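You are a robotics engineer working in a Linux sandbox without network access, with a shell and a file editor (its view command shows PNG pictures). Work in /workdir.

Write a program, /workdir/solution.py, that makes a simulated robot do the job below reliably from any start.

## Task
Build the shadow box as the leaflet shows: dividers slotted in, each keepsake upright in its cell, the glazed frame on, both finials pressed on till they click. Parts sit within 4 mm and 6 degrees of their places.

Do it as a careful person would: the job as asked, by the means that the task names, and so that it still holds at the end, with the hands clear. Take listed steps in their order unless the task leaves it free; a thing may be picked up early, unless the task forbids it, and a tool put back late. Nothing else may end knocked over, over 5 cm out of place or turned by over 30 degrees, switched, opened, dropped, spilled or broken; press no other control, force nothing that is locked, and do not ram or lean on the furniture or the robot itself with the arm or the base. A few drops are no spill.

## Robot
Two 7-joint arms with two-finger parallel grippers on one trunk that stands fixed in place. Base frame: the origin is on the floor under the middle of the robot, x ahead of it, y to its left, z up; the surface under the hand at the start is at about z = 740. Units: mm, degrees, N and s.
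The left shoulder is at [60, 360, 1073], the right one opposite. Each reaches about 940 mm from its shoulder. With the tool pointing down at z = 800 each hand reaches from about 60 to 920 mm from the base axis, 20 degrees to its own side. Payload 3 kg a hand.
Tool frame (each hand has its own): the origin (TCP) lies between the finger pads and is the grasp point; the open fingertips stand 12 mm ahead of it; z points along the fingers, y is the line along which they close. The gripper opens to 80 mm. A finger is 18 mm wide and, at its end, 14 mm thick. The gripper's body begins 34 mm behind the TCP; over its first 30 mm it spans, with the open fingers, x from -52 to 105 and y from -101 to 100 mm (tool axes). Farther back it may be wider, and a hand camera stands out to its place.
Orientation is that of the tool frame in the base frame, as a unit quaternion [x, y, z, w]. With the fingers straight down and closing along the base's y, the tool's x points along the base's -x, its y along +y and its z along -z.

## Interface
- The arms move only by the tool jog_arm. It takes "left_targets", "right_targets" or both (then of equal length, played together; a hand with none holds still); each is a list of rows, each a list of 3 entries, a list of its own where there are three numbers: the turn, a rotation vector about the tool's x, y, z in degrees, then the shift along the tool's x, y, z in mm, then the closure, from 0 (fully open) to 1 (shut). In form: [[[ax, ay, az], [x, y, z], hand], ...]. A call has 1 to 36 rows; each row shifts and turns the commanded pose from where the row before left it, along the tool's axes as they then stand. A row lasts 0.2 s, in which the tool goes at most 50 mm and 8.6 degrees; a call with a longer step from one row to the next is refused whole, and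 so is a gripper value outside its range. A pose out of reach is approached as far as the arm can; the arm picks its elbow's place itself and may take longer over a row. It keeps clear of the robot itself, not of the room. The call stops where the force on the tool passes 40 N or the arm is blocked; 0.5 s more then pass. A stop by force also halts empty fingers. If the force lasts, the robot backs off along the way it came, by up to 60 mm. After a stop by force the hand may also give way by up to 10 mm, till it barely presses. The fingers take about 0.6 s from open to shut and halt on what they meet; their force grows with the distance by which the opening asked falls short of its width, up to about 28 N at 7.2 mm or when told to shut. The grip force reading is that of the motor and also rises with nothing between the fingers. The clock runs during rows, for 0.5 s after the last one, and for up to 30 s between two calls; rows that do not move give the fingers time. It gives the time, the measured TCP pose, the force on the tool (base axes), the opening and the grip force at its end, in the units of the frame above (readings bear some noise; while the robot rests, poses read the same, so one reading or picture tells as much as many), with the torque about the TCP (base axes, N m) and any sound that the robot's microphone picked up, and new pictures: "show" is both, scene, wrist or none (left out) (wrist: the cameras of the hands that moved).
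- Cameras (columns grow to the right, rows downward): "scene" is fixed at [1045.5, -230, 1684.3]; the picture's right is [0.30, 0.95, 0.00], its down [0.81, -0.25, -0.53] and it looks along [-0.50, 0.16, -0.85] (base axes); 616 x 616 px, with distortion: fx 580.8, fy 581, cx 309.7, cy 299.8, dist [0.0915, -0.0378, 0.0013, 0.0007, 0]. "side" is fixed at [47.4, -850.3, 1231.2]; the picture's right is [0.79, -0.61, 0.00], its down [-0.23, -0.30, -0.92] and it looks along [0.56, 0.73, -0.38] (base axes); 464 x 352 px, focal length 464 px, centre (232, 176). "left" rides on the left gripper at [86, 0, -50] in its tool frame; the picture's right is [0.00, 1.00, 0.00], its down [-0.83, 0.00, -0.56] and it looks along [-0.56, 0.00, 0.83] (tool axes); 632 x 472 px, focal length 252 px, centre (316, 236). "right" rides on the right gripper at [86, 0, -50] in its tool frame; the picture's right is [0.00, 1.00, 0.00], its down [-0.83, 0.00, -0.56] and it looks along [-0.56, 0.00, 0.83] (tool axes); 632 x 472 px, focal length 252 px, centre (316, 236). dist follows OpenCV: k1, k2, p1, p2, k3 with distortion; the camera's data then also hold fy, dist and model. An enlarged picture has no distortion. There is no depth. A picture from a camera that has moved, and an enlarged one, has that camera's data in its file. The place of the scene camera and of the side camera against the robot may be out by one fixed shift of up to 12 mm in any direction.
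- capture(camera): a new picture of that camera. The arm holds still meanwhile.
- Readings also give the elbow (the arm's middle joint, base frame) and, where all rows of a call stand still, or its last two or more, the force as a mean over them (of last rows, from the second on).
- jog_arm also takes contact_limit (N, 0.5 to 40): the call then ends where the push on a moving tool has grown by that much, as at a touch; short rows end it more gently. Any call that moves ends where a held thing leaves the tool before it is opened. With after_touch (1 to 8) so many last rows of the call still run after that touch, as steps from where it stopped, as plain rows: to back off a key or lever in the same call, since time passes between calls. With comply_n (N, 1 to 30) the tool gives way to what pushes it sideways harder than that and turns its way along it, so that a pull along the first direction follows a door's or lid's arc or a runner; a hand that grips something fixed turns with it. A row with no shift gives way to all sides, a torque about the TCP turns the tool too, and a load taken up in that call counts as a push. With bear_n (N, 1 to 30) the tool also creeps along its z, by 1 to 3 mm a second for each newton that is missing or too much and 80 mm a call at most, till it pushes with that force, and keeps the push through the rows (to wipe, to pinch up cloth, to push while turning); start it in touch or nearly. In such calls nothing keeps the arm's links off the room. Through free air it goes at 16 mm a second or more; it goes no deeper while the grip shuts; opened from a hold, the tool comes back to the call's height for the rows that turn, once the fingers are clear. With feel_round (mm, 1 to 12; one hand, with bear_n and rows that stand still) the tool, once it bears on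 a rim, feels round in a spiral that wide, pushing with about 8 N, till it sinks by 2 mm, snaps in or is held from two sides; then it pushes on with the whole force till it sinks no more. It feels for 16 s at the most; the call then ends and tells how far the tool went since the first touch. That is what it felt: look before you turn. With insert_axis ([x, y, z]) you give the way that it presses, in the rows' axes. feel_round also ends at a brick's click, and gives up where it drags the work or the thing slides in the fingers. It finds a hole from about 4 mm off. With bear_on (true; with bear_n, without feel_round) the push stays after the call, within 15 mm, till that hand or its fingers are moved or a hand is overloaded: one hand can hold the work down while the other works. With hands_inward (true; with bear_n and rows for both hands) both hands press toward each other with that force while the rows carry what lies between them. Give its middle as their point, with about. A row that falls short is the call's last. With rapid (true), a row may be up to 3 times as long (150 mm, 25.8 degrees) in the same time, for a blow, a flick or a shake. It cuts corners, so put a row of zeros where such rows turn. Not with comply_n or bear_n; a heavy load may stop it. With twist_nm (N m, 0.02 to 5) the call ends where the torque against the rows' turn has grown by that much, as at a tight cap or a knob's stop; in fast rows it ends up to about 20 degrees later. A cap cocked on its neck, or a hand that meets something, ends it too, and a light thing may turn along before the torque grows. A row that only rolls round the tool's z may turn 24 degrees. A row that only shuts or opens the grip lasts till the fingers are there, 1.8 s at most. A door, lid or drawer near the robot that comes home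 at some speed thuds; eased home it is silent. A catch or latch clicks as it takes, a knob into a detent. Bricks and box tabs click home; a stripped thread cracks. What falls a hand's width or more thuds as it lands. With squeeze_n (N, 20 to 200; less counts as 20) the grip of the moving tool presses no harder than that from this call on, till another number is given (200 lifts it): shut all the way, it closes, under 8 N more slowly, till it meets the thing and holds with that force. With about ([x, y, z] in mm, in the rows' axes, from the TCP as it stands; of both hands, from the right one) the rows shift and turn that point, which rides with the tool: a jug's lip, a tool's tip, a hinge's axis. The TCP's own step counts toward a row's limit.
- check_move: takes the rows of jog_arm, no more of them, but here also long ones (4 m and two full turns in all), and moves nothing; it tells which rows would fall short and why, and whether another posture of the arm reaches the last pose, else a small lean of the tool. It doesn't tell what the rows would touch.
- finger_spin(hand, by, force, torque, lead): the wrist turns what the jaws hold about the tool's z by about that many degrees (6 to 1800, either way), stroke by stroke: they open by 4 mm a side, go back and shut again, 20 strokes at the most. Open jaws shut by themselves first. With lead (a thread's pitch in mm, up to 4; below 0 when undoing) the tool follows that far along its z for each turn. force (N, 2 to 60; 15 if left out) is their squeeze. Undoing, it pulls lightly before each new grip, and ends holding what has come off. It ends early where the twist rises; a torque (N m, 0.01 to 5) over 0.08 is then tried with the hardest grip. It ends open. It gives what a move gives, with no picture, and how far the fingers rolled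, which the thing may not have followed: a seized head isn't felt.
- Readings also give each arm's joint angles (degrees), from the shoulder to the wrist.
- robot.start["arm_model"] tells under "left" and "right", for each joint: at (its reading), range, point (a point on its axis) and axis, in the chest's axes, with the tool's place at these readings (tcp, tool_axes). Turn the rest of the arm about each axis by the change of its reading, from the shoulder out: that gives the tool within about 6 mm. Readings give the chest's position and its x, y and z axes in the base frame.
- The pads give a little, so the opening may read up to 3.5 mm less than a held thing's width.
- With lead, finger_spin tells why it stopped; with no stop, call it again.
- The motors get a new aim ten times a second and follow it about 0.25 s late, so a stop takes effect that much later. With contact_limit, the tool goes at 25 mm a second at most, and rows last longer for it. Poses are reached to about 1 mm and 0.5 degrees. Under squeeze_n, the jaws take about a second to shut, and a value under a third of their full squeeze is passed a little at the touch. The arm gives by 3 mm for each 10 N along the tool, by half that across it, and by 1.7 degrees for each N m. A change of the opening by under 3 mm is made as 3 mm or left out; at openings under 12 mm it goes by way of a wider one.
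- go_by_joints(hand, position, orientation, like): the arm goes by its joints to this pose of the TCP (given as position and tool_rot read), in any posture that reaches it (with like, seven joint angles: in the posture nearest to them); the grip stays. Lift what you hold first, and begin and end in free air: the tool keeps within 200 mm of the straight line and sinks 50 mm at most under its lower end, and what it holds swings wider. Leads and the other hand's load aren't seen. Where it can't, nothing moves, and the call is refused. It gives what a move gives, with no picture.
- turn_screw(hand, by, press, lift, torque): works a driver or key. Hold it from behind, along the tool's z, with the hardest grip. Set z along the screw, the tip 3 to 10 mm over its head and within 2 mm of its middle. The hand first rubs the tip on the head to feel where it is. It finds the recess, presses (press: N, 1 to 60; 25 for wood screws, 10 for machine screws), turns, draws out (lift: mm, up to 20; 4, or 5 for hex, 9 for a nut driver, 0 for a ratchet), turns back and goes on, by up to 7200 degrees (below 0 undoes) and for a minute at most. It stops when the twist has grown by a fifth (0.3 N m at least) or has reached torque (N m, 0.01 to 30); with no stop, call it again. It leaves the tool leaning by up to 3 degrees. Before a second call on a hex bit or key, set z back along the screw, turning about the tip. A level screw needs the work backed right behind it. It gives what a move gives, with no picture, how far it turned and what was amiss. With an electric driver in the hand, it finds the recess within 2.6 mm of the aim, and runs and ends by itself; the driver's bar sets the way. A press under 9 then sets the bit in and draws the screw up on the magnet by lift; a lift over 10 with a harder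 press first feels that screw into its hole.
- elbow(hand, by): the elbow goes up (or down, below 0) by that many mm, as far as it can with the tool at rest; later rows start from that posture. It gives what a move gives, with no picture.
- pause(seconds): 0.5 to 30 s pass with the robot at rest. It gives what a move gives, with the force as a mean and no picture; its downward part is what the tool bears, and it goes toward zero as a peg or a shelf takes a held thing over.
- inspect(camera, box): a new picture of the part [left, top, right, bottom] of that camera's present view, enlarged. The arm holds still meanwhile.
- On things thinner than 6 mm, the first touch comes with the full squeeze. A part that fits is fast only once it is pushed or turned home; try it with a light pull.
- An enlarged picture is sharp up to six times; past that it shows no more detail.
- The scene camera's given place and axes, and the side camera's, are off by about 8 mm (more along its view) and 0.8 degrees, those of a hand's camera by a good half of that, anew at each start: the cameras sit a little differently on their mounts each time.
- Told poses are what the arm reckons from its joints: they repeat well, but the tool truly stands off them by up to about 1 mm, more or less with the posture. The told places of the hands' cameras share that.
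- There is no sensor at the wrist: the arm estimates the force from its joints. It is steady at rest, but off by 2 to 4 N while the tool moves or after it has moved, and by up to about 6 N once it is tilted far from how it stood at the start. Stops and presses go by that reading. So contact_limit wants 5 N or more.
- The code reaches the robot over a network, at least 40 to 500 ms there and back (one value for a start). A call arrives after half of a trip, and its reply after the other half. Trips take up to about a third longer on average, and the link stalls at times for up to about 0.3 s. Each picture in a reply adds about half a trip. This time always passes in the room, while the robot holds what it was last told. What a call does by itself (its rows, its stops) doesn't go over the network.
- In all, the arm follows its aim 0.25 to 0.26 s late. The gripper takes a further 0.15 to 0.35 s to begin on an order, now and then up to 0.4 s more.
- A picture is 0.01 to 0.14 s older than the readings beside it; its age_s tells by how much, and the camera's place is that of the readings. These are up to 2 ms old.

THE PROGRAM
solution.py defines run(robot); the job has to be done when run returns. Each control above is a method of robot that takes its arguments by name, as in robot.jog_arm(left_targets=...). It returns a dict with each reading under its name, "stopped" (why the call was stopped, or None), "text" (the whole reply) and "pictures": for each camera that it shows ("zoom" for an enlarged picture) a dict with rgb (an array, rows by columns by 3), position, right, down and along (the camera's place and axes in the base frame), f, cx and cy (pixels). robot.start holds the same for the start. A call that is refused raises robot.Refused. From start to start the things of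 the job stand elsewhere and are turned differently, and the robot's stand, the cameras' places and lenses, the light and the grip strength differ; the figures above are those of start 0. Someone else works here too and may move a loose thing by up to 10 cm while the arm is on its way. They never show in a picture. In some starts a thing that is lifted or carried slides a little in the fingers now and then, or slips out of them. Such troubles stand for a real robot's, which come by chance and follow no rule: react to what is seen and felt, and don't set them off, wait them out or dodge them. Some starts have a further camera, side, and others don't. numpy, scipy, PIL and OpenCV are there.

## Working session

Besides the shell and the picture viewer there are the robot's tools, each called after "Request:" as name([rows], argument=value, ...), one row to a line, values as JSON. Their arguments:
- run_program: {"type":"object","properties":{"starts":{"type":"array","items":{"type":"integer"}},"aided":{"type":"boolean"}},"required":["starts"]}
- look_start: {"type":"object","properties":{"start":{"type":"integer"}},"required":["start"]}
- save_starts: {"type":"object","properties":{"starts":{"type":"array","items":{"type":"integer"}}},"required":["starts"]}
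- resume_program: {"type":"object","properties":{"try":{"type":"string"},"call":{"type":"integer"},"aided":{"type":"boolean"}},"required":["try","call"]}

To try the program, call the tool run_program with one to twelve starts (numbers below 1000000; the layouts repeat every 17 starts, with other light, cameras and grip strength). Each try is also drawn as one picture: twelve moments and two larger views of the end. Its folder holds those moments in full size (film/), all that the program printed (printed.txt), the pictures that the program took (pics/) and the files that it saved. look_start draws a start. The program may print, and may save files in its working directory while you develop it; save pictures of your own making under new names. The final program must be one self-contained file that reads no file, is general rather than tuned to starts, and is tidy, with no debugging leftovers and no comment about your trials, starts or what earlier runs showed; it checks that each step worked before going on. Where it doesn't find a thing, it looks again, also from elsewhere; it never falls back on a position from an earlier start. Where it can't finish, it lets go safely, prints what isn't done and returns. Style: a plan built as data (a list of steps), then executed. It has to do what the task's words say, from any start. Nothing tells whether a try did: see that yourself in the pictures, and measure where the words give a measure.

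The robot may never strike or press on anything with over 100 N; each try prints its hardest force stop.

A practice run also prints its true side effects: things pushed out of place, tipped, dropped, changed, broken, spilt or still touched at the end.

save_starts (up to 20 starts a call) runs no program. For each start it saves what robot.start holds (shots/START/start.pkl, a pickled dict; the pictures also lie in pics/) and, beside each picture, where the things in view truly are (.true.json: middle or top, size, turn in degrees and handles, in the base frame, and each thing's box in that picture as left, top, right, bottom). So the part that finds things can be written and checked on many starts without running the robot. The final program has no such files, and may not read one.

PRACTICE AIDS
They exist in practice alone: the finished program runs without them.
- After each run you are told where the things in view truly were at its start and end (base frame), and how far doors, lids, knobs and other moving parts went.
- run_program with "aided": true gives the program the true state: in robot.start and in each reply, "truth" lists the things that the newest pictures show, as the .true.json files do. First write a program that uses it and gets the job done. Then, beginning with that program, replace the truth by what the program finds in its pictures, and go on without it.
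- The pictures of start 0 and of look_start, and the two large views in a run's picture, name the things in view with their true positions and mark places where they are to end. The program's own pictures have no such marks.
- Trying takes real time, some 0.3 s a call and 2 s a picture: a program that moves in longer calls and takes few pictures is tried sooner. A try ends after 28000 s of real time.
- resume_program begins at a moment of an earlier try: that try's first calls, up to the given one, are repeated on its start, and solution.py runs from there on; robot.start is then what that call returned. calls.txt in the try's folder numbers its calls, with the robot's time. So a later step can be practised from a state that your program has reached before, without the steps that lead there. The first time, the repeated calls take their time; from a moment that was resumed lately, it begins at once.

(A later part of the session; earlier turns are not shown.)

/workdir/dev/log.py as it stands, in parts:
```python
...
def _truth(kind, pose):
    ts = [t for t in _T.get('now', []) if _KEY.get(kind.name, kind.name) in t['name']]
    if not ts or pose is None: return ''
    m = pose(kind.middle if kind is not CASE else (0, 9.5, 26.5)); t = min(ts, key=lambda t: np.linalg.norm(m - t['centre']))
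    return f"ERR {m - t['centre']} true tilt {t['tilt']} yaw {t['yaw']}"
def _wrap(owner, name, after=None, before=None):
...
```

Request:
run_program(starts=[300,301,302,303,304,306,307,308], aided=true)

```text
start 300: the program ran to its end; ended at 1829 s after 1160 calls; force stops 0; side effects: none; picture: runs/078_start300/film.png
truly, at the start (base frame, mm): shadow box case middle [550.0, -50.0, 774.0], turned -90.0 degrees; long teal divider middle [544.0, 220.0, 766.0], turned -90.0 degrees; short yellow divider middle [612.0, 220.0, 766.0], turned -90.0 degrees; long teal divider middle [578.0, 220.0, 766.0], turned -90.0 degrees; short yellow divider middle [646.0, 220.0, 766.0], turned -90.0 degrees; red cotton reel middle [325.0, -267.0, 757.0], turned 97.0 degrees; white watch face middle [361.0, 153.0, 753.0], turned -153.0 degrees; tiny green ink bottle middle [391.0, -1.0, 760.0], turned -13.0 degrees; orange toadstool middle [521.0, 353.0, 761.0], turned -159.0 degrees; pink cast rose middle [343.0, -53.0, 757.0], turned -156.0 degrees; blue thimble middle [387.0, 284.0, 759.0], turned -58.0 degrees; gold cog middle [447.0, 169.0, 754.0], turned 52.0 degrees; purple china knob middle [337.0, 47.0, 759.0], turned 90.0 degrees; small brown nest middle [437.0, 336.0, 760.0], turned 109.0 degrees; glazed gold frame middle [560.0, -325.0, 754.0], turned -90.0 degrees; black finial middle [372.0, -147.0, 756.0], turned 91.0 degrees
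truly, at the end (base frame, mm): shadow box case middle [548.0, -48.0, 774.0], turned -91.0 degrees; long teal divider middle [509.0, -48.0, 767.0], turned -91.0 degrees; short yellow divider middle [538.0, -82.0, 767.0], turned -1.0 degrees; long teal divider middle [567.0, -49.0, 767.0], turned -91.0 degrees; short yellow divider middle [457.0, 96.0, 761.0], turned 18.0 degrees; red cotton reel middle [597.0, 16.0, 766.0], turned 77.0 degrees; white watch face middle [597.0, -50.0, 759.0], turned -153.0 degrees; tiny green ink bottle middle [595.0, -116.0, 766.0], turned -38.0 degrees; orange toadstool middle [537.0, 19.0, 767.0], turned 119.0 degrees; pink cast rose middle [539.0, -50.0, 763.0], turned -62.0 degrees; blue thimble middle [538.0, -114.0, 765.0], turned -23.0 degrees; gold cog middle [482.0, 18.0, 760.0], turned 51.0 degrees; purple china knob middle [480.0, -48.0, 765.0], turned 125.0 degrees; small brown nest middle [479.0, -115.0, 766.0], turned 121.0 degrees; glazed gold frame middle [538.0, -48.0, 788.0], turned -91.0 degrees; black finial middle [537.0, -151.0, 803.0], turned 91.0 degrees
1434s cpu 186s n 1160 FAILED [8, 9]; FINAL rose[ 0.5 -2.2  0.2]t180 toadst[-2.7  0.8  0. ]t180; 265:SLIP 4; 345:watch face has been moved; 541:SLIP 8; 560:aside rose; 560:no hand can get at rose; 580:aside rose; 580:no hand can get at rose; 613:SLIP 9; 633:aside toadstool; 633:no hand can get at toadstool; 652:aside toadstool; 652:no hand can get at

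start 301: the program ran to its end; ended at 1748 s after 1075 calls; force stops 0; side effects: none; picture: runs/078_start301/film.png
truly, at the start (base frame, mm): shadow box case middle [499.0, 0.0, 774.0], turned -90.0 degrees; long teal divider middle [494.0, 270.0, 766.0], turned -90.0 degrees; short yellow divider middle [562.0, 270.0, 766.0], turned -90.0 degrees; long teal divider middle [528.0, 270.0, 766.0], turned -90.0 degrees; short yellow divider middle [596.0, 270.0, 766.0], turned -90.0 degrees; red cotton reel middle [287.0, 45.0, 760.0], turned -84.0 degrees; white watch face middle [310.0, 122.0, 753.0], turned -96.0 degrees; tiny green ink bottle middle [507.0, 431.0, 756.0], turned 13.0 degrees; orange toadstool middle [373.0, 396.0, 761.0], turned 35.0 degrees; pink cast rose middle [308.0, -95.0, 757.0], turned -170.0 degrees; blue thimble middle [318.0, 263.0, 759.0], turned 176.0 degrees; gold cog middle [357.0, 314.0, 754.0], turned -165.0 degrees; purple china knob middle [411.0, 183.0, 759.0], turned -5.0 degrees; small brown nest middle [569.0, 403.0, 760.0], turned 20.0 degrees; glazed gold frame middle [510.0, -275.0, 754.0], turned -90.0 degrees; black finial middle [355.0, 0.0, 756.0], turned 108.0 degrees
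truly, at the end (base frame, mm): shadow box case middle [498.0, 4.0, 774.0], turned -90.0 degrees; long teal divider middle [518.0, 4.0, 767.0], turned -90.0 degrees; short yellow divider middle [489.0, -30.0, 767.0], turned 0.0 degrees; long teal divider middle [460.0, 4.0, 767.0], turned -90.0 degrees; short yellow divider middle [489.0, 36.0, 767.0], turned 0.0 degrees; red cotton reel middle [546.0, 70.0, 766.0], turned -84.0 degrees; white watch face middle [483.0, -1.0, 759.0], turned -22.0 degrees; tiny green ink bottle middle [548.0, -62.0, 766.0], turned 89.0 degrees; orange toadstool middle [489.0, 70.0, 767.0], turned 76.0 degrees; pink cast rose middle [308.0, -95.0, 757.0], turned -170.0 degrees; blue thimble middle [489.0, -62.0, 765.0], turned -166.0 degrees; gold cog middle [431.0, 70.0, 760.0], turned -127.0 degrees; purple china knob middle [429.0, 14.0, 765.0], turned 41.0 degrees; small brown nest middle [431.0, -62.0, 766.0], turned 20.0 degrees; glazed gold frame middle [488.0, 3.0, 788.0], turned -90.0 degrees; black finial middle [489.0, -99.0, 803.0], turned 105.0 degrees
1299s cpu 129s n 1075 FAILED [5, 11]; FINAL china [-1.5 10.  -0.5]t180; 309:SLIP 5; 513:watch face was not found; 727:SLIP 11; 747:aside china knob; 747:no hand can get at china knob; 766:aside china knob; 766:no hand can get at china knob; 800:SLIP 12; 814:slide; 993:SLIP 15

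start 302: the program ran to its end; ended at 3194 s after 1713 calls; force stops 1, the hardest at 46 N; side effects: none; picture: runs/078_start302/film.png
truly, at the start (base frame, mm): shadow box case middle [699.0, 0.0, 774.0], turned -90.0 degrees; long teal divider middle [694.0, 270.0, 766.0], turned -90.0 degrees; short yellow divider middle [762.0, 270.0, 766.0], turned -90.0 degrees; long teal divider middle [728.0, 270.0, 766.0], turned -90.0 degrees; short yellow divider middle [796.0, 270.0, 766.0], turned -90.0 degrees; red cotton reel middle [476.0, -135.0, 758.0], turned 108.0 degrees; white watch face middle [616.0, 162.0, 753.0], turned 162.0 degrees; tiny green ink bottle middle [577.0, 325.0, 760.0], turned -152.0 degrees; orange toadstool middle [638.0, 351.0, 761.0], turned 25.0 degrees; pink cast rose middle [476.0, -227.0, 753.0], turned 171.0 degrees; blue thimble middle [731.0, 412.0, 759.0], turned -4.0 degrees; gold cog middle [630.0, 244.0, 754.0], turned -176.0 degrees; purple china knob middle [640.0, -215.0, 759.0], turned -176.0 degrees; small brown nest middle [473.0, 111.0, 756.0], turned -85.0 degrees; glazed gold frame middle [717.0, -370.0, 754.0], turned 14.0 degrees; black finial middle [471.0, -46.0, 748.0], turned -2.0 degrees
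truly, at the end (base frame, mm): shadow box case middle [694.0, -2.0, 774.0], turned -91.0 degrees; long teal divider middle [641.0, -171.0, 750.0], turned -151.0 degrees; short yellow divider middle [618.0, -202.0, 765.0], turned -68.0 degrees; long teal divider middle [714.0, -2.0, 767.0], turned -91.0 degrees; short yellow divider middle [685.0, -186.0, 768.0], turned -68.0 degrees; red cotton reel middle [744.0, 61.0, 766.0], turned 108.0 degrees; white watch face middle [743.0, -5.0, 759.0], turned 164.0 degrees; tiny green ink bottle middle [742.0, -70.0, 766.0], turned -153.0 degrees; orange toadstool middle [686.0, 64.0, 767.0], turned 2.0 degrees; pink cast rose middle [696.0, 10.0, 763.0], turned 144.0 degrees; blue thimble middle [684.0, -70.0, 765.0], turned -41.0 degrees; gold cog middle [626.0, 64.0, 760.0], turned -177.0 degrees; purple china knob middle [666.0, -1.0, 768.0], turned 95.0 degrees; small brown nest middle [563.0, -178.0, 760.0], turned -115.0 degrees; glazed gold frame middle [718.0, -371.0, 754.0], turned 14.0 degrees; black finial middle [683.0, -105.0, 803.0], turned -2.0 degrees
2517s cpu 333s n 1713 FAILED [10, 11, 13, 15]; FINAL long d[58.5 -0.7 -0.5]t0 rose[11.5 11.8  0.2]t0 china [39.5 -0.2  2.5]t149; 362:SLIP 6; 505:slide; 550:toadstool has been moved; 649:SLIP 10; 679:aside nest; 694:nest slipped; 779:aside nest; 820:aside nest; 825:relay; 835:fingers met something on their way to ne; 854:aside nest; 859:relay; 866:fin

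start 303: the program ran to its end; ended at 2053 s after 1076 calls; force stops 0; side effects: none; picture: runs/078_start303/film.png
truly, at the start (base frame, mm): shadow box case middle [499.0, 0.0, 774.0], turned -90.0 degrees; long teal divider middle [494.0, 270.0, 766.0], turned -90.0 degrees; short yellow divider middle [562.0, 270.0, 766.0], turned -90.0 degrees; long teal divider middle [528.0, 270.0, 766.0], turned -90.0 degrees; short yellow divider middle [596.0, 270.0, 766.0], turned -90.0 degrees; red cotton reel middle [275.0, 45.0, 757.0], turned -97.0 degrees; white watch face middle [297.0, 174.0, 753.0], turned -135.0 degrees; tiny green ink bottle middle [345.0, 394.0, 760.0], turned -46.0 degrees; orange toadstool middle [573.0, 144.0, 761.0], turned -66.0 degrees; pink cast rose middle [289.0, -57.0, 757.0], turned -141.0 degrees; blue thimble middle [365.0, 66.0, 759.0], turned 123.0 degrees; gold cog middle [350.0, 256.0, 754.0], turned -130.0 degrees; purple china knob middle [423.0, 236.0, 759.0], turned -9.0 degrees; small brown nest middle [361.0, 177.0, 760.0], turned 180.0 degrees; glazed gold frame middle [510.0, -275.0, 754.0], turned -90.0 degrees; black finial middle [373.0, -228.0, 756.0], turned 16.0 degrees
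truly, at the end (base frame, mm): shadow box case middle [499.0, 2.0, 774.0], turned -91.0 degrees; long teal divider middle [519.0, 2.0, 767.0], turned -90.0 degrees; short yellow divider middle [490.0, -32.0, 767.0], turned -1.0 degrees; long teal divider middle [461.0, 2.0, 767.0], turned -91.0 degrees; short yellow divider middle [489.0, 36.0, 767.0], turned -1.0 degrees; red cotton reel middle [548.0, 67.0, 766.0], turned -99.0 degrees; white watch face middle [555.0, 13.0, 759.0], turned -46.0 degrees; tiny green ink bottle middle [490.0, 71.0, 768.0], turned 77.0 degrees; orange toadstool middle [573.0, 144.0, 761.0], turned -66.0 degrees; pink cast rose middle [490.0, 2.0, 763.0], turned -105.0 degrees; blue thimble middle [488.0, -64.0, 765.0], turned -148.0 degrees; gold cog middle [350.0, 256.0, 754.0], turned -130.0 degrees; purple china knob middle [444.0, 77.0, 768.0], turned 21.0 degrees; small brown nest middle [431.0, -63.0, 766.0], turned 180.0 degrees; glazed gold frame middle [489.0, 1.0, 788.0], turned -91.0 degrees; black finial middle [488.0, -101.0, 803.0], turned 27.0 degrees
1439s cpu 144s n 1076 FAILED [4, 5, 11]; FINAL watch [ 7.5 11.8 -0.5]t180; 270:SLIP 4; 307:aside ink bottle; 307:no hand can get at ink bottle; 326:aside ink bottle; 326:no hand can get at ink bottle; 358:SLIP 5; 568:watch face was not found; 646:SLIP 7; 811:SLIP 11; 841:aside china knob; 841:no hand can get at china knob; 860:aside china knob; 860:n

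start 304: the program ran to its end; ended at 1701 s after 1106 calls; force stops 0; side effects: none; picture: runs/078_start304/film.png
truly, at the start (base frame, mm): shadow box case middle [750.0, -50.0, 774.0], turned -90.0 degrees; long teal divider middle [744.0, 220.0, 766.0], turned -90.0 degrees; short yellow divider middle [812.0, 220.0, 766.0], turned -90.0 degrees; long teal divider middle [778.0, 220.0, 766.0], turned -90.0 degrees; short yellow divider middle [846.0, 220.0, 766.0], turned -90.0 degrees; red cotton reel middle [595.0, 133.0, 760.0], turned -78.0 degrees; white watch face middle [594.0, 308.0, 753.0], turned -47.0 degrees; tiny green ink bottle middle [522.0, 113.0, 756.0], turned 82.0 degrees; orange toadstool middle [580.0, 248.0, 761.0], turned -15.0 degrees; pink cast rose middle [605.0, 80.0, 757.0], turned -5.0 degrees; blue thimble middle [630.0, 249.0, 759.0], turned -50.0 degrees; gold cog middle [565.0, 4.0, 754.0], turned 45.0 degrees; purple china knob middle [521.0, -301.0, 755.0], turned -83.0 degrees; small brown nest middle [677.0, 302.0, 760.0], turned -86.0 degrees; glazed gold frame middle [741.0, -386.0, 754.0], turned -102.0 degrees; black finial middle [751.0, -186.0, 756.0], turned -179.0 degrees
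truly, at the end (base frame, mm): shadow box case middle [748.0, -49.0, 774.0], turned -91.0 degrees; long teal divider middle [709.0, -48.0, 767.0], turned -91.0 degrees; short yellow divider middle [739.0, -82.0, 767.0], turned -1.0 degrees; long teal divider middle [768.0, -49.0, 767.0], turned -91.0 degrees; short yellow divider middle [740.0, -15.0, 767.0], turned -1.0 degrees; red cotton reel middle [797.0, 17.0, 766.0], turned -79.0 degrees; white watch face middle [796.0, -50.0, 759.0], turned -13.0 degrees; tiny green ink bottle middle [792.0, -113.0, 766.0], turned 60.0 degrees; orange toadstool middle [740.0, 17.0, 767.0], turned 20.0 degrees; pink cast rose middle [740.0, -48.0, 763.0], turned 62.0 degrees; blue thimble middle [737.0, -114.0, 765.0], turned -36.0 degrees; gold cog middle [682.0, 18.0, 760.0], turned 44.0 degrees; purple china knob middle [680.0, -48.0, 765.0], turned 19.0 degrees; small brown nest middle [680.0, -116.0, 766.0], turned -90.0 degrees; glazed gold frame middle [738.0, -48.0, 788.0], turned -91.0 degrees; black finial middle [737.0, -152.0, 803.0], turned 90.0 degrees
1339s cpu 153s n 1106 FAILED [4]; FINAL ink bo[-3.3  2.8 -0.5]t117; 265:SLIP 4; 300:aside ink bottle; 300:no hand can get at ink bottle; 319:aside ink bottle; 319:no hand can get at ink bottle; 443:SLIP 7; 532:SLIP 8; 594:slide; 740:SLIP 11; 770:aside china knob; 780:fingers met something on their way to ch; 799:aside china knob; U; 1027:SLIP 15

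start 306: the program ran to its end; ended at 2419 s after 1250 calls; force stops 0; side effects: none; picture: runs/078_start306/film.png
truly, at the start (base frame, mm): shadow box case middle [650.0, -50.0, 774.0], turned -90.0 degrees; long teal divider middle [644.0, 220.0, 766.0], turned -90.0 degrees; short yellow divider middle [712.0, 220.0, 766.0], turned -90.0 degrees; long teal divider middle [678.0, 220.0, 766.0], turned -90.0 degrees; short yellow divider middle [746.0, 220.0, 766.0], turned -90.0 degrees; red cotton reel middle [448.0, 124.0, 760.0], turned -81.0 degrees; white watch face middle [521.0, 180.0, 753.0], turned -175.0 degrees; tiny green ink bottle middle [471.0, 337.0, 760.0], turned -143.0 degrees; orange toadstool middle [552.0, 320.0, 761.0], turned 178.0 degrees; pink cast rose middle [492.0, -105.0, 757.0], turned 73.0 degrees; blue thimble middle [466.0, 247.0, 759.0], turned 77.0 degrees; gold cog middle [421.0, -127.0, 751.0], turned 123.0 degrees; purple china knob middle [441.0, -229.0, 759.0], turned 149.0 degrees; small brown nest middle [426.0, 45.0, 757.0], turned -133.0 degrees; glazed gold frame middle [601.0, -415.0, 754.0], turned 90.0 degrees; black finial middle [565.0, -189.0, 756.0], turned 158.0 degrees
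truly, at the end (base frame, mm): shadow box case middle [648.0, -44.0, 774.0], turned -90.0 degrees; long teal divider middle [609.0, -44.0, 767.0], turned -90.0 degrees; short yellow divider middle [639.0, -261.0, 750.0], turned -21.0 degrees; long teal divider middle [668.0, -44.0, 767.0], turned -90.0 degrees; short yellow divider middle [638.0, -11.0, 767.0], turned 0.0 degrees; red cotton reel middle [694.0, 8.0, 768.0], turned -68.0 degrees; white watch face middle [697.0, -45.0, 759.0], turned -175.0 degrees; tiny green ink bottle middle [695.0, -112.0, 766.0], turned -142.0 degrees; orange toadstool middle [638.0, 22.0, 767.0], turned 64.0 degrees; pink cast rose middle [634.0, -50.0, 763.0], turned 75.0 degrees; blue thimble middle [639.0, -221.0, 758.0], turned -178.0 degrees; gold cog middle [581.0, 22.0, 760.0], turned 124.0 degrees; purple china knob middle [580.0, -45.0, 765.0], turned -176.0 degrees; small brown nest middle [582.0, -111.0, 766.0], turned -136.0 degrees; glazed gold frame middle [639.0, -44.0, 788.0], turned 90.0 degrees; black finial middle [639.0, -147.0, 803.0], turned 104.0 degrees
1806s cpu 245s n 1250 FAILED [6, 7, 8]; FINAL ink bo[-1.5 -2.  -0.5]t0 cotton[ -2.5 -14.    1.5]t90 rose[-4.5 -6.   0.2]t180; 355:SLIP 6; 374:aside cotton reel; 374:no hand can get at cotton reel; 393:aside cotton reel; 393:no hand can get at cotton reel; 426:SLIP 7; 460:aside thimble; 562:aside thimble; 596:aside thimble; 630:aside thimble; 661:asid

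start 307: the program ran to its end; ended at 3212 s after 1812 calls; force stops 1, the hardest at 42 N; side effects: none; picture: runs/078_start307/film.png
truly, at the start (base frame, mm): shadow box case middle [600.0, 0.0, 774.0], turned -90.0 degrees; long teal divider middle [594.0, 270.0, 766.0], turned -90.0 degrees; short yellow divider middle [662.0, 270.0, 766.0], turned -90.0 degrees; long teal divider middle [628.0, 270.0, 766.0], turned -90.0 degrees; short yellow divider middle [696.0, 270.0, 766.0], turned -90.0 degrees; red cotton reel middle [440.0, -70.0, 760.0], turned -90.0 degrees; white watch face middle [478.0, 160.0, 753.0], turned -177.0 degrees; tiny green ink bottle middle [465.0, 394.0, 760.0], turned -85.0 degrees; orange toadstool middle [467.0, 349.0, 761.0], turned -180.0 degrees; pink cast rose middle [450.0, -300.0, 757.0], turned -153.0 degrees; blue thimble middle [389.0, 28.0, 759.0], turned -169.0 degrees; gold cog middle [378.0, -136.0, 752.0], turned -122.0 degrees; purple china knob middle [404.0, -210.0, 759.0], turned -6.0 degrees; small brown nest middle [402.0, 116.0, 760.0], turned 145.0 degrees; glazed gold frame middle [610.0, -275.0, 754.0], turned -90.0 degrees; black finial middle [453.0, 17.0, 756.0], turned -131.0 degrees
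truly, at the end (base frame, mm): shadow box case middle [605.0, 151.0, 774.0], turned -60.0 degrees; long teal divider middle [571.0, 131.0, 767.0], turned -60.0 degrees; short yellow divider middle [532.0, 189.0, 784.0], turned 33.0 degrees; long teal divider middle [623.0, 159.0, 767.0], turned -60.0 degrees; short yellow divider middle [581.0, 174.0, 767.0], turned 30.0 degrees; red cotton reel middle [618.0, 237.0, 766.0], turned 61.0 degrees; white watch face middle [511.0, 161.0, 759.0], turned 149.0 degrees; tiny green ink bottle middle [680.0, 116.0, 766.0], turned -19.0 degrees; orange toadstool middle [464.0, 352.0, 761.0], turned -165.0 degrees; pink cast rose middle [595.0, 146.0, 763.0], turned 52.0 degrees; blue thimble middle [631.0, 87.0, 765.0], turned -64.0 degrees; gold cog middle [377.0, -136.0, 752.0], turned -123.0 degrees; purple china knob middle [560.0, 111.0, 765.0], turned -103.0 degrees; small brown nest middle [579.0, 61.0, 766.0], turned 143.0 degrees; glazed gold frame middle [610.0, -275.0, 754.0], turned -90.0 degrees; black finial middle [453.0, 17.0, 756.0], turned -131.0 degrees
2727s cpu 492s n 1812 FAILED [5, 6, 7, 9, 11]; FINAL cotton[ 4.   4.6 -0.5]t180 china [13.5 -6.2 -0.5]t180; 306:SLIP 5; 515:watch face was not found; 546:SLIP 6; 576:aside cotton reel; 589:fingers missed cotton reel; 608:aside cotton reel; 622:stopped in row 6 (left hand): force on t; 670:aside cotton reel; 794:aside cotton reel; 803:fingers met some

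start 308: the program ran to its end; ended at 783 s after 433 calls; force stops 4, the hardest at 51 N; side effects: shadow ink is still touched; shadow long1 is still touched; shadow short1 is still touched; picture: runs/078_start308/film.png
truly, at the start (base frame, mm): shadow box case middle [600.0, 0.0, 774.0], turned -90.0 degrees; long teal divider middle [594.0, 270.0, 766.0], turned -90.0 degrees; short yellow divider middle [662.0, 270.0, 766.0], turned -90.0 degrees; long teal divider middle [628.0, 270.0, 766.0], turned -90.0 degrees; short yellow divider middle [696.0, 270.0, 766.0], turned -90.0 degrees; red cotton reel middle [404.0, -351.0, 760.0], turned -147.0 degrees; white watch face middle [506.0, 202.0, 753.0], turned 19.0 degrees; tiny green ink bottle middle [416.0, -81.0, 760.0], turned 164.0 degrees; orange toadstool middle [456.0, 298.0, 761.0], turned -46.0 degrees; pink cast rose middle [375.0, 9.0, 753.0], turned 77.0 degrees; blue thimble middle [372.0, 206.0, 751.0], turned -144.0 degrees; gold cog middle [440.0, 70.0, 754.0], turned -90.0 degrees; purple china knob middle [468.0, -182.0, 759.0], turned -120.0 degrees; small brown nest middle [374.0, 139.0, 756.0], turned -35.0 degrees; glazed gold frame middle [610.0, -275.0, 754.0], turned -90.0 degrees; black finial middle [437.0, -275.0, 756.0], turned 143.0 degrees
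truly, at the end (base frame, mm): shadow box case middle [603.0, 1.0, 774.0], turned -89.0 degrees; long teal divider middle [480.0, -80.0, 817.0], turned -171.0 degrees; short yellow divider middle [430.0, -86.0, 822.0], turned 9.0 degrees; long teal divider middle [565.0, 1.0, 767.0], turned -89.0 degrees; short yellow divider middle [480.0, -81.0, 785.0], turned 9.0 degrees; red cotton reel middle [404.0, -351.0, 760.0], turned -147.0 degrees; white watch face middle [506.0, 202.0, 753.0], turned 19.0 degrees; tiny green ink bottle middle [444.0, -39.0, 797.0], turned -28.0 degrees; orange toadstool middle [456.0, 298.0, 761.0], turned -46.0 degrees; pink cast rose middle [375.0, 9.0, 753.0], turned 77.0 degrees; blue thimble middle [372.0, 206.0, 751.0], turned -144.0 degrees; gold cog middle [440.0, 70.0, 754.0], turned -90.0 degrees; purple china knob middle [468.0, -182.0, 759.0], turned -120.0 degrees; small brown nest middle [374.0, 139.0, 756.0], turned -35.0 degrees; glazed gold frame middle [610.0, -275.0, 754.0], turned -90.0 degrees; black finial middle [437.0, -275.0, 756.0], turned 143.0 degrees
Stopped: stopped in row 2 (right hand): the force on the tool passed its limit at 51 N (th stand in the ink bottle at (66
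The hands are not parked: stopped in row 2 (right hand): the force on the tool passed its limit at 46 N (the readings are from after the stop); the commanded pose is now the measured one.
672s cpu 56s n 433 FAILED []; FINAL long d[-57.5  -0.3  -0.5]t0; 213:fingers met something on their way to sh; 295:SLIP 4; 339:fingers missed ink bottle; 370:fingers missed ink bottle; 387:aside ink bottle; 392:relay; LEANT; 416:stopped in row 6 (left hand): arm was bl; 420:stopped in row 3 (left hand): arm was bl; 426:stopped in row 2 (right hand
```

```bash
cd /workdir; for s in 300 301 302 303 304 306 307 308; do echo "=== $s"; grep -E "DROPPED|FAILED|newcomer|SETBACK|ASIDE|SLIDE|STEP" runs/078_start$s/log.txt | grep -v "SETBACK SLIP" | awk '/STEP/{st=$0; next} {print}' | sed 's/array//g; s/true tilt/tt/g; s/stopped in row [0-9]* ([a-z]* hand)://; s/(the readings.*//' | tr -s ' ' | cut -c1-150; done
```

```text
=== 300
[265] DROPPED ink bottle cell [66. 58. 6.] [(([ 34.4, -24.8, 45. ]), 0)]
[283] newcomer ink bottle [248, 250] [281, 283] | 0.93 [514.1 -82.2 778. ] ERR [ 1.1 2.8 -2.5] tt 0 yaw -36.0 | 0.71 [524.1 -56.2 754. ] ERR [ 11.1 28
[345] SETBACK the watch face has been moved
[364] newcomer watch face [340, 342] [362, 364] | 0.67 [436.6 63.9 784. ] ERR [ 19.6 -28.1 36.5] tt 0 yaw -152.0 | 0.23 [434.6 37.9 784. ] ERR [ 17.6 
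[541] DROPPED rose cell [0. 0. 6.] [(([ 1.4, 1. , 15. ]), 180)]
[560] ASIDE rose
[560] SETBACK no hand can get at the rose
[580] ASIDE rose
[580] SETBACK no hand can get at the rose
[583] FAILED stand in the rose at (0, 0) 'no hand' [(([ 1.1, 1.1, 15. ]), 180)]
[613] DROPPED toadstool cell [-66. 0. 6.] [(([-67.6, -1.6, 19. ]), 180)]
[633] ASIDE toadstool
[633] SETBACK no hand can get at the toadstool
[652] ASIDE toadstool
[652] SETBACK no hand can get at the toadstool
[655] FAILED stand in the toadstool at (-66, 0) 'no hand' [(([-67.4, -1.9, 19. ]), 180)]
[683] DROPPED nest cell [ 66. -58. 6.] [(([-50.1, -61.9, 18. ]), 139)]
[701] newcomer nest [668, 670] [699, 701] | 0.85 [484.2 8.3 754. ] ERR [ 7.2 9.3 -0. ] tt 139 yaw -120.0 | 0.65 [460.2 0.3 754. ] ERR [-16.8 1.3 -0. ]
[714] ASIDE nest
[723] SETBACK the fingers met something on their way to the nest
[742] ASIDE nest
[779] ASIDE nest
[1018] DROPPED finial cell [103. 0. 46.5] [(([103.1, -36. , 54. ]), 0)]
[1040] newcomer finial [1002, 1004] [1038, 1040] | 0.92 [ 500.9 -150.6 784. ] ERR [ 0.9 0.4 -9.5] tt 0 yaw 90.0 | 0.45 [ 500.9 -124.6 820.6] ERR [ 0.9
=== 301
[309] DROPPED watch face cell [ 0. 58. 6.] [(([ 5.4, -4.8, 11. ]), 180)]
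[327] newcomer watch face [292, 294] [325, 327] | 0.74 [491.5 -14.6 754. ] ERR [ 7.5 -11.6 0.5] tt 180 yaw -23.0 | 0.62 [475.5 5.4 790. ] ERR [-8.5 8.
[513] SETBACK the watch face was not found
[516] FAILED stand in the watch face at (0, 58) 'lost' [(([ 5.4, -4.8, 11. ]), 180)]
[727] DROPPED china knob cell [ 0. -58. 6.] [(([ -9.6, -60.3, 17. ]), 180)]
[747] ASIDE china knob
[747] SETBACK no hand can get at the china knob
[766] ASIDE china knob
[766] SETBACK no hand can get at the china knob
[769] FAILED stand in the china knob at (0, -58) 'no hand' [(([ -9.5, -60.4, 17. ]), 180)]
[800] DROPPED cog cell [-66. -58. 6.] [(([-74.8, -61.2, 12. ]), 0)]
[814] SLIDE cog [ 3.7 -9.4 -0. ]
[993] DROPPED finial cell [-103. 0. 46.5] [(([101.7, 1.9, 55. ]), 0)]
[1015] newcomer finial [978, 980] [1013, 1015] | 0.77 [472.1 41.5 790.6] ERR [-16.9 140.5 -3.9] tt 0 yaw 105.0 | 0.20 [464.1 17.5 820.6] ERR [-24.9 11
=== 302
[362] DROPPED cotton reel cell [-66. 58. 6.] [(([-44.7, 25.1, 45. ]), 0)]
[505] SLIDE rose [-1.5 2.2 -1.1]
[550] SETBACK the toadstool has been moved
[569] newcomer toadstool [541, 543] [567, 569] | 0.16 [683.4 22.7 754. ] ERR [ -25.6 -352.3 6. ] tt 0 yaw 38.0 | 0.16 [ 779.4 -119.3 784. ] ERR [ 70.4
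[649] DROPPED nest cell [ 66. -58. 6.] [(([ 70.2, -44.5, 17. ]), 138)]
[667] newcomer nest [632, 634] [665, 667] | 0.93 [640.9 -59.2 754. ] ERR [-7.1 11.8 1. ] tt 138 yaw -131.0 | 0.75 [646.9 -85.2 754. ] ERR [ -1.1 -14.2
[679] ASIDE nest
[694] SETBACK the nest slipped
[715] newcomer nest [654, 656] [713, 715] | 0.92 [765. -31.7 772. ] ERR [125. 39.3 18. ] tt 137 yaw -127.0 | 0.91 [789. -83.7 754. ] ERR [149. -12.7 -
[779] ASIDE nest
[820] ASIDE nest
[835] SETBACK the fingers met something on their way to the nest
[854] ASIDE nest
[866] SETBACK the fingers met something on their way to the nest
[887] ASIDE nest
[903] SETBACK the fingers met something on their way to the nest
[926] ASIDE nest
[955] SETBACK the fingers missed the nest
[985] ASIDE nest
[1031] SETBACK the nest would not go down
[1048] SETBACK the nest would not go down
[1051] FAILED stand in the nest at (66, -58) the nest would not go down [(([ 178.7, -116.9, 12. ]), 0)]
[1061] ASIDE china knob
[1070] SETBACK the fingers met something on their way to the china knob
[1089] ASIDE china knob
[1110] SETBACK the china knob would not go down
[1139] ASIDE china knob
[1158] SETBACK the china knob would not go down
[1205] DROPPED china knob cell [ 0. -58. 6.] [(([ 0.1, -18.6, 20. ]), 149)]
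[1223] newcomer china knob [1188, 1190] [1221, 1223] | 0.99 [662.2 2.2 754. ] ERR [-2.8 3.2 -2.5] tt 149 yaw 95.0 | 0.87 [700.2 16.2 754. ] ERR [35.2 
[1235] ASIDE china knob
[1235] SETBACK no hand can get at the china knob
[1254] ASIDE china knob
[1254] SETBACK no hand can get at the china knob
[1257] FAILED stand in the china knob at (0, -58) 'no hand' [(([ 0.3, -18.5, 20. ]), 149)]
[1287] DROPPED cog cell [-66. -58. 6.] [(([-102.2, -57.1, 40. ]), 0)]
[1305] newcomer cog [1273, 1275] [1303, 1305] | 0.99 [626.8 109.6 760. ] ERR [ -1.2 8.6 -22. ] tt 0 yaw -176.0 | 0.65 [626.8 83.6 790. ] ERR [ -1.2 -1
[1570] SETBACK it did not come to rest in its place
[1573] FAILED lay on the glazed frame at (0, 0) it did not come to rest in its place [(([369.3, 39.9, 6. ]), 0)]
[1653] DROPPED finial cell [-103. 0. 46.5] [(([103.8, -0.2, 55. ]), 0)]
[1675] newcomer finial [1640, 1642] [1673, 1675] | 0.99 [655.7 69.9 754. ] ERR [-27.3 174.9 -40.5] tt 0 yaw -2.0 | 0.46 [653.7 43.9 790. ] ERR [-29.3 
[1686] ASIDE finial
[1686] SETBACK no hand can get at the finial
[1704] ASIDE finial
[1704] SETBACK no hand can get at the finial
[1707] FAILED press on the finial at (-103, 0) 'no hand' [(([103.5, -0.1, 55. ]), 0)]
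=== 303
[270] DROPPED ink bottle cell [66. 58. 6.] [(([-68.1, 0. , 20. ]), 90)]
[288] newcomer ink bottle [255, 257] [286, 288] | 0.96 [482.6 59.5 760. ] ERR [ -7.4 -11.5 4.5] tt 90 yaw 78.0 | 0.87 [500.6 77.5 754. ] ERR [10.6 6.5
[307] ASIDE ink bottle
[307] SETBACK no hand can get at the ink bottle
[326] ASIDE ink bottle
[326] SETBACK no hand can get at the ink bottle
[329] FAILED stand in the ink bottle at (66, 58) 'no hand' [(([-68.4, -0. , 20. ]), 90)]
[358] DROPPED watch face cell [ 0. 58. 6.] [(([-11.8, 66.2, 11. ]), 180)]
[376] newcomer watch face [341, 343] [374, 376] | 0.64 [572.2 15.4 760. ] ERR [16.2 1.4 6.5] tt 180 yaw -45.0 | 0.53 [546.2 15.4 784. ] ERR [-9.8 1.4 
[568] SETBACK the watch face was not found
[571] FAILED stand in the watch face at (0, 58) 'lost' [(([-11.5, 66.1, 11. ]), 180)]
[646] DROPPED thimble cell [66. 0. 6.] [(([62.9, -2.8, 17. ]), 0)]
[811] DROPPED china knob cell [ 0. -58. 6.] [(([-74.5, -46.1, 20. ]), 90)]
[829] newcomer china knob [793, 795] [827, 829] | 0.98 [443.8 85.3 754. ] ERR [-0.2 7.3 -2.5] tt 90 yaw 21.0 | 0.79 [447.8 59.3 784. ] ERR [ 3.8 -18.7
[841] ASIDE china knob
[841] SETBACK no hand can get at the china knob
[860] ASIDE china knob
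[860] SETBACK no hand can get at the china knob
[863] FAILED stand in the china knob at (0, -58) 'no hand' [(([-74.5, -46.3, 20. ]), 90)]
[994] DROPPED finial cell [-103. 0. 46.5] [(([102.8, 1.4, 55. ]), 0)]
[1016] newcomer finial [975, 977] [1014, 1016] | 0.71 [466.8 44.1 790.6] ERR [-21.2 145.1 -3.9] tt 0 yaw 27.0 | 0.69 [398.8 120.1 784. ] ERR [-89.2 22
=== 304
[265] DROPPED ink bottle cell [66. 58. 6.] [(([81. , 54.2, 18. ]), 118)]
[288] newcomer ink bottle [248, 250] [286, 288] | 0.99 [ 787.1 -130.2 766. ] ERR [-7.9 -0.2 12.5] tt 118 yaw -6.0 | 0.74 [ 809.1 -142.2 754. ] ERR [ 1
[300] ASIDE ink bottle
[300] SETBACK no hand can get at the ink bottle
[319] ASIDE ink bottle
[319] SETBACK no hand can get at the ink bottle
[322] FAILED stand in the ink bottle at (66, 58) 'no hand' [(([81. , 54.5, 18. ]), 118)]
[443] DROPPED thimble cell [66. 0. 6.] [(([-27.6, -29.9, 44. ]), 0)]
[461] newcomer thimble [425, 427] [459, 461] | 0.90 [713.1 -20. 772. ] ERR [ 1.1 -0. -9. ] tt 0 yaw -71.0 | 0.41 [737.1 -12. 754. ] ERR [ 25.1 8. -27.
[532] DROPPED rose cell [0. 0. 6.] [(([-22. , -29.3, 42. ]), 0)]
[550] newcomer rose [515, 517] [548, 550] | 0.97 [712.2 -22.7 778. ] ERR [ 0.2 3.3 -3.2] tt 0 yaw 26.0 | 0.77 [722.2 1.3 754. ] ERR [ 10.2 27.3 -27.2]
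[594] SLIDE rose [ 2.3 2.2 -0.3]
[740] DROPPED china knob cell [ 0. -58. 6.] [(([ 47.2, -69.3, 31. ]), 65)]
[758] newcomer china knob [723, 725] [756, 758] | 0.97 [669.7 -97.5 766. ] ERR [-1.3 -1.5 -1.5] tt 65 yaw -84.0 | 0.58 [ 691.7 -109.5 754. ] ERR [ 20.
[770] ASIDE china knob
[780] SETBACK the fingers met something on their way to the china knob
[799] ASIDE china knob
[1027] DROPPED finial cell [-103. 0. 46.5] [(([104.6, 0.4, 55. ]), 0)]
[1049] newcomer finial [1011, 1013] [1047, 1049] | 0.77 [691.4 -47.9 784.6] ERR [-45.6 104.1 -9.9] tt 0 yaw 90.0 | 0.25 [693.4 -19.9 784.6] ERR [-43.6
=== 306
[355] DROPPED cotton reel cell [-66. 58. 6.] [(([-54.6, 54.2, 20. ]), 90)]
[374] ASIDE cotton reel
[374] SETBACK no hand can get at the cotton reel
[393] ASIDE cotton reel
[393] SETBACK no hand can get at the cotton reel
[396] FAILED stand in the cotton reel at (-66, 58) 'no hand' [(([-54.5, 54.2, 20. ]), 90)]
[426] DROPPED thimble cell [66. 0. 6.] [(([ 18.5, -14. , 16. ]), 96)]
[448] newcomer thimble [408, 410] [446, 448] | 0.92 [625. -63. 754.] ERR [-0. 4. 1.] tt 96 yaw -158.0 | 0.21 [613. -41. 790.] ERR [-12. 26. 37.] tt 96
[460] ASIDE thimble
[496] newcomer thimble [431, 433] [494, 496] | 1.00 [696.5 -80.1 754. ] ERR [ 60.5 146.9 8. ] tt 96 yaw 180.0 | 1.00 [646.5 -80.1 760. ] ERR [ 10.5 14
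[562] ASIDE thimble
[596] ASIDE thimble
[630] ASIDE thimble
[661] ASIDE thimble
[692] ASIDE thimble
[729] ASIDE thimble
[749] FAILED stand in the thimble at (66, 0) SLIP 7 [(([176.2, -0.1, 10. ]), 96)]
[777] DROPPED rose cell [0. 0. 6.] [(([ 5.5, -6. , 15. ]), 180)]
[796] ASIDE rose
[796] SETBACK no hand can get at the rose
[815] ASIDE rose
[815] SETBACK no hand can get at the rose
[818] FAILED stand in the rose at (0, 0) 'no hand' [(([ 5.5, -6. , 15. ]), 180)]
[847] DROPPED toadstool cell [-66. 0. 6.] [(([-70.3, 10.2, 19. ]), 0)]
[876] SETBACK the fingers met something on their way to the toadstool
[890] SLIDE toadstool [-10.5 -4.9 -0. ]
[1171] DROPPED finial cell [-103. 0. 46.5] [(([102.6, -0.7, 55. ]), 0)]
[1193] newcomer finial [1153, 1155] [1191, 1193] | 0.77 [582.5 -89.6 784.6] ERR [-56.5 57.4 -9.9] tt 0 yaw 104.0 | 0.40 [594.5 -67.6 784.6] ERR [-44.5
=== 307
[306] DROPPED watch face cell [ 0. 58. 6.] [(([-57.7, -66. , 11. ]), 180)]
[324] newcomer watch face [291, 293] [322, 324] | 1.00 [521.9 62.2 754. ] ERR [-1.1 3.2 0.5] tt 180 yaw 118.0 | 0.68 [543.9 50.2 772. ] ERR [20.9 -8.8
[515] SETBACK the watch face was not found
[518] FAILED stand in the watch face at (0, 58) 'lost' [(([-57.4, -66.6, 11. ]), 180)]
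[546] DROPPED cotton reel cell [-66. 58. 6.] [(([ 16.1, -70.4, 20. ]), 90)]
[564] newcomer cotton reel [529, 531] [562, 564] | 0.99 [516.7 -14.5 766. ] ERR [-1.3 0.5 10.5] tt 90 yaw -89.0 | 0.62 [528.7 7.5 754. ] ERR [10.7 22.
[576] ASIDE cotton reel
[589] SETBACK the fingers missed the cotton reel
[608] ASIDE cotton reel
[622] SETBACK the force on the tool passed its limit at 42 N 
[660] newcomer cotton reel [594, 596] [658, 660] | 1.00 [469.5 121.6 748. ] ERR [21.5 0.6 -1.5] tt 90 yaw 81.0 | 1.00 [477.5 159.6 748. ] ERR [29.5 38
[670] ASIDE cotton reel
[794] ASIDE cotton reel
[803] SETBACK the fingers met something on their way to the cotton reel
[823] SLIDE cotton reel [-7.9 -3.2 -2.1]
[866] SETBACK the fingers met something on their way to the cotton reel
[868] SETBACK the fingers met something on their way to the cotton reel
[871] FAILED stand in the cotton reel at (-66, 58) the fingers met something on their way to the cotton reel [(([-68.5, 62.9, 22. ]), 159)]
[900] DROPPED thimble cell [66. 0. 6.] [(([ 50.7, -57.4, 17. ]), 0)]
[918] newcomer thimble [883, 885] [916, 918] | 0.96 [571.3 77.9 754. ] ERR [ 0.3 4.9 -0. ] tt 0 yaw -175.0 | 0.55 [559.3 55.9 754. ] ERR [-11.7 -17.1 
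[925] SLIDE thimble [ 7.6 -14.1 0.1]
[942] SLIDE thimble [ 7.2 -12.4 -0. ]
[963] SLIDE thimble [ 5.7 -11.2 0.4]
[984] SLIDE thimble [ 5.2 -9.5 0.2]
[1004] SLIDE thimble [ 4.7 -9.1 0.7]
[1026] SLIDE thimble [ 4.1 -7.9 -0. ]
[1077] FAILED stand in the thimble at (66, 0) SLIP 7 [(([67.3, -0.1, 17. ]), 0)]
[1108] DROPPED rose cell [0. 0. 6.] [(([ 34.9, -66.2, 15. ]), 180)]
[1130] newcomer rose [1090, 1092] [1128, 1130] | 0.97 [560. 93.2 754. ] ERR [ 3. 12.2 -0.3] tt 180 yaw 20.0 | 0.81 [556. 67.2 754. ] ERR [ -1. -13.8 -
[1142] ASIDE rose
[1179] ASIDE rose
[1308] SETBACK the toadstool would not go down
[1356] SETBACK the toadstool would not go down
[1409] SETBACK the toadstool would not go down
[1461] SETBACK the toadstool would not go down
[1512] SETBACK the toadstool would not go down
[1562] SETBACK the toadstool would not go down
[1614] SETBACK the toadstool would not go down
[1663] SETBACK the toadstool would not go down
[1672] SETBACK the toadstool would not go down
[1675] FAILED stand in the toadstool at (-66, 0) the toadstool would not go down [(([-244.1, -13.3, 13. ]), 0)]
[1748] DROPPED china knob cell [ 0. -58. 6.] [(([ 12. , -49.2, 17. ]), 180)]
[1770] newcomer china knob [1732, 1734] [1768, 1770] | 1.00 [560. 117. 760.] ERR [-0. 6. 6.5] tt 180 yaw -103.0 | 0.55 [542. 99. 754.] ERR [-18. -12. 
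[1784] ASIDE china knob
[1784] SETBACK no hand can get at the china knob
[1803] ASIDE china knob
[1803] SETBACK no hand can get at the china knob
[1806] FAILED stand in the china knob at (0, -58) 'no hand' [(([ 12.9, -49.4, 17. ]), 180)]
=== 308
[213] SETBACK the fingers met something on their way to the short divider
[295] DROPPED ink bottle cell [66. 58. 6.] [(([70.7, 11.1, 18. ]), 180)]
[313] newcomer ink bottle [281, 283] [311, 313] | 0.99 [605.9 -59.3 760. ] ERR [ 3.9 11.7 6.5] tt 180 yaw 45.0 | 0.97 [607.9 -85.3 754. ] ERR [ 5.9 -1
[339] SETBACK the fingers missed the ink bottle
[370] SETBACK the fingers missed the ink bottle
[387] ASIDE ink bottle
[416] SETBACK the arm was blocked (forearm on something outside); the commanded pose is now the measured one
[420] SETBACK the arm was blocked (forearm on something outside); the commanded pose is now the measured one
[426] SETBACK the force on the tool passed its limit at 51 N 
[432] SETBACK the force on the tool passed its limit at 46 N 
```

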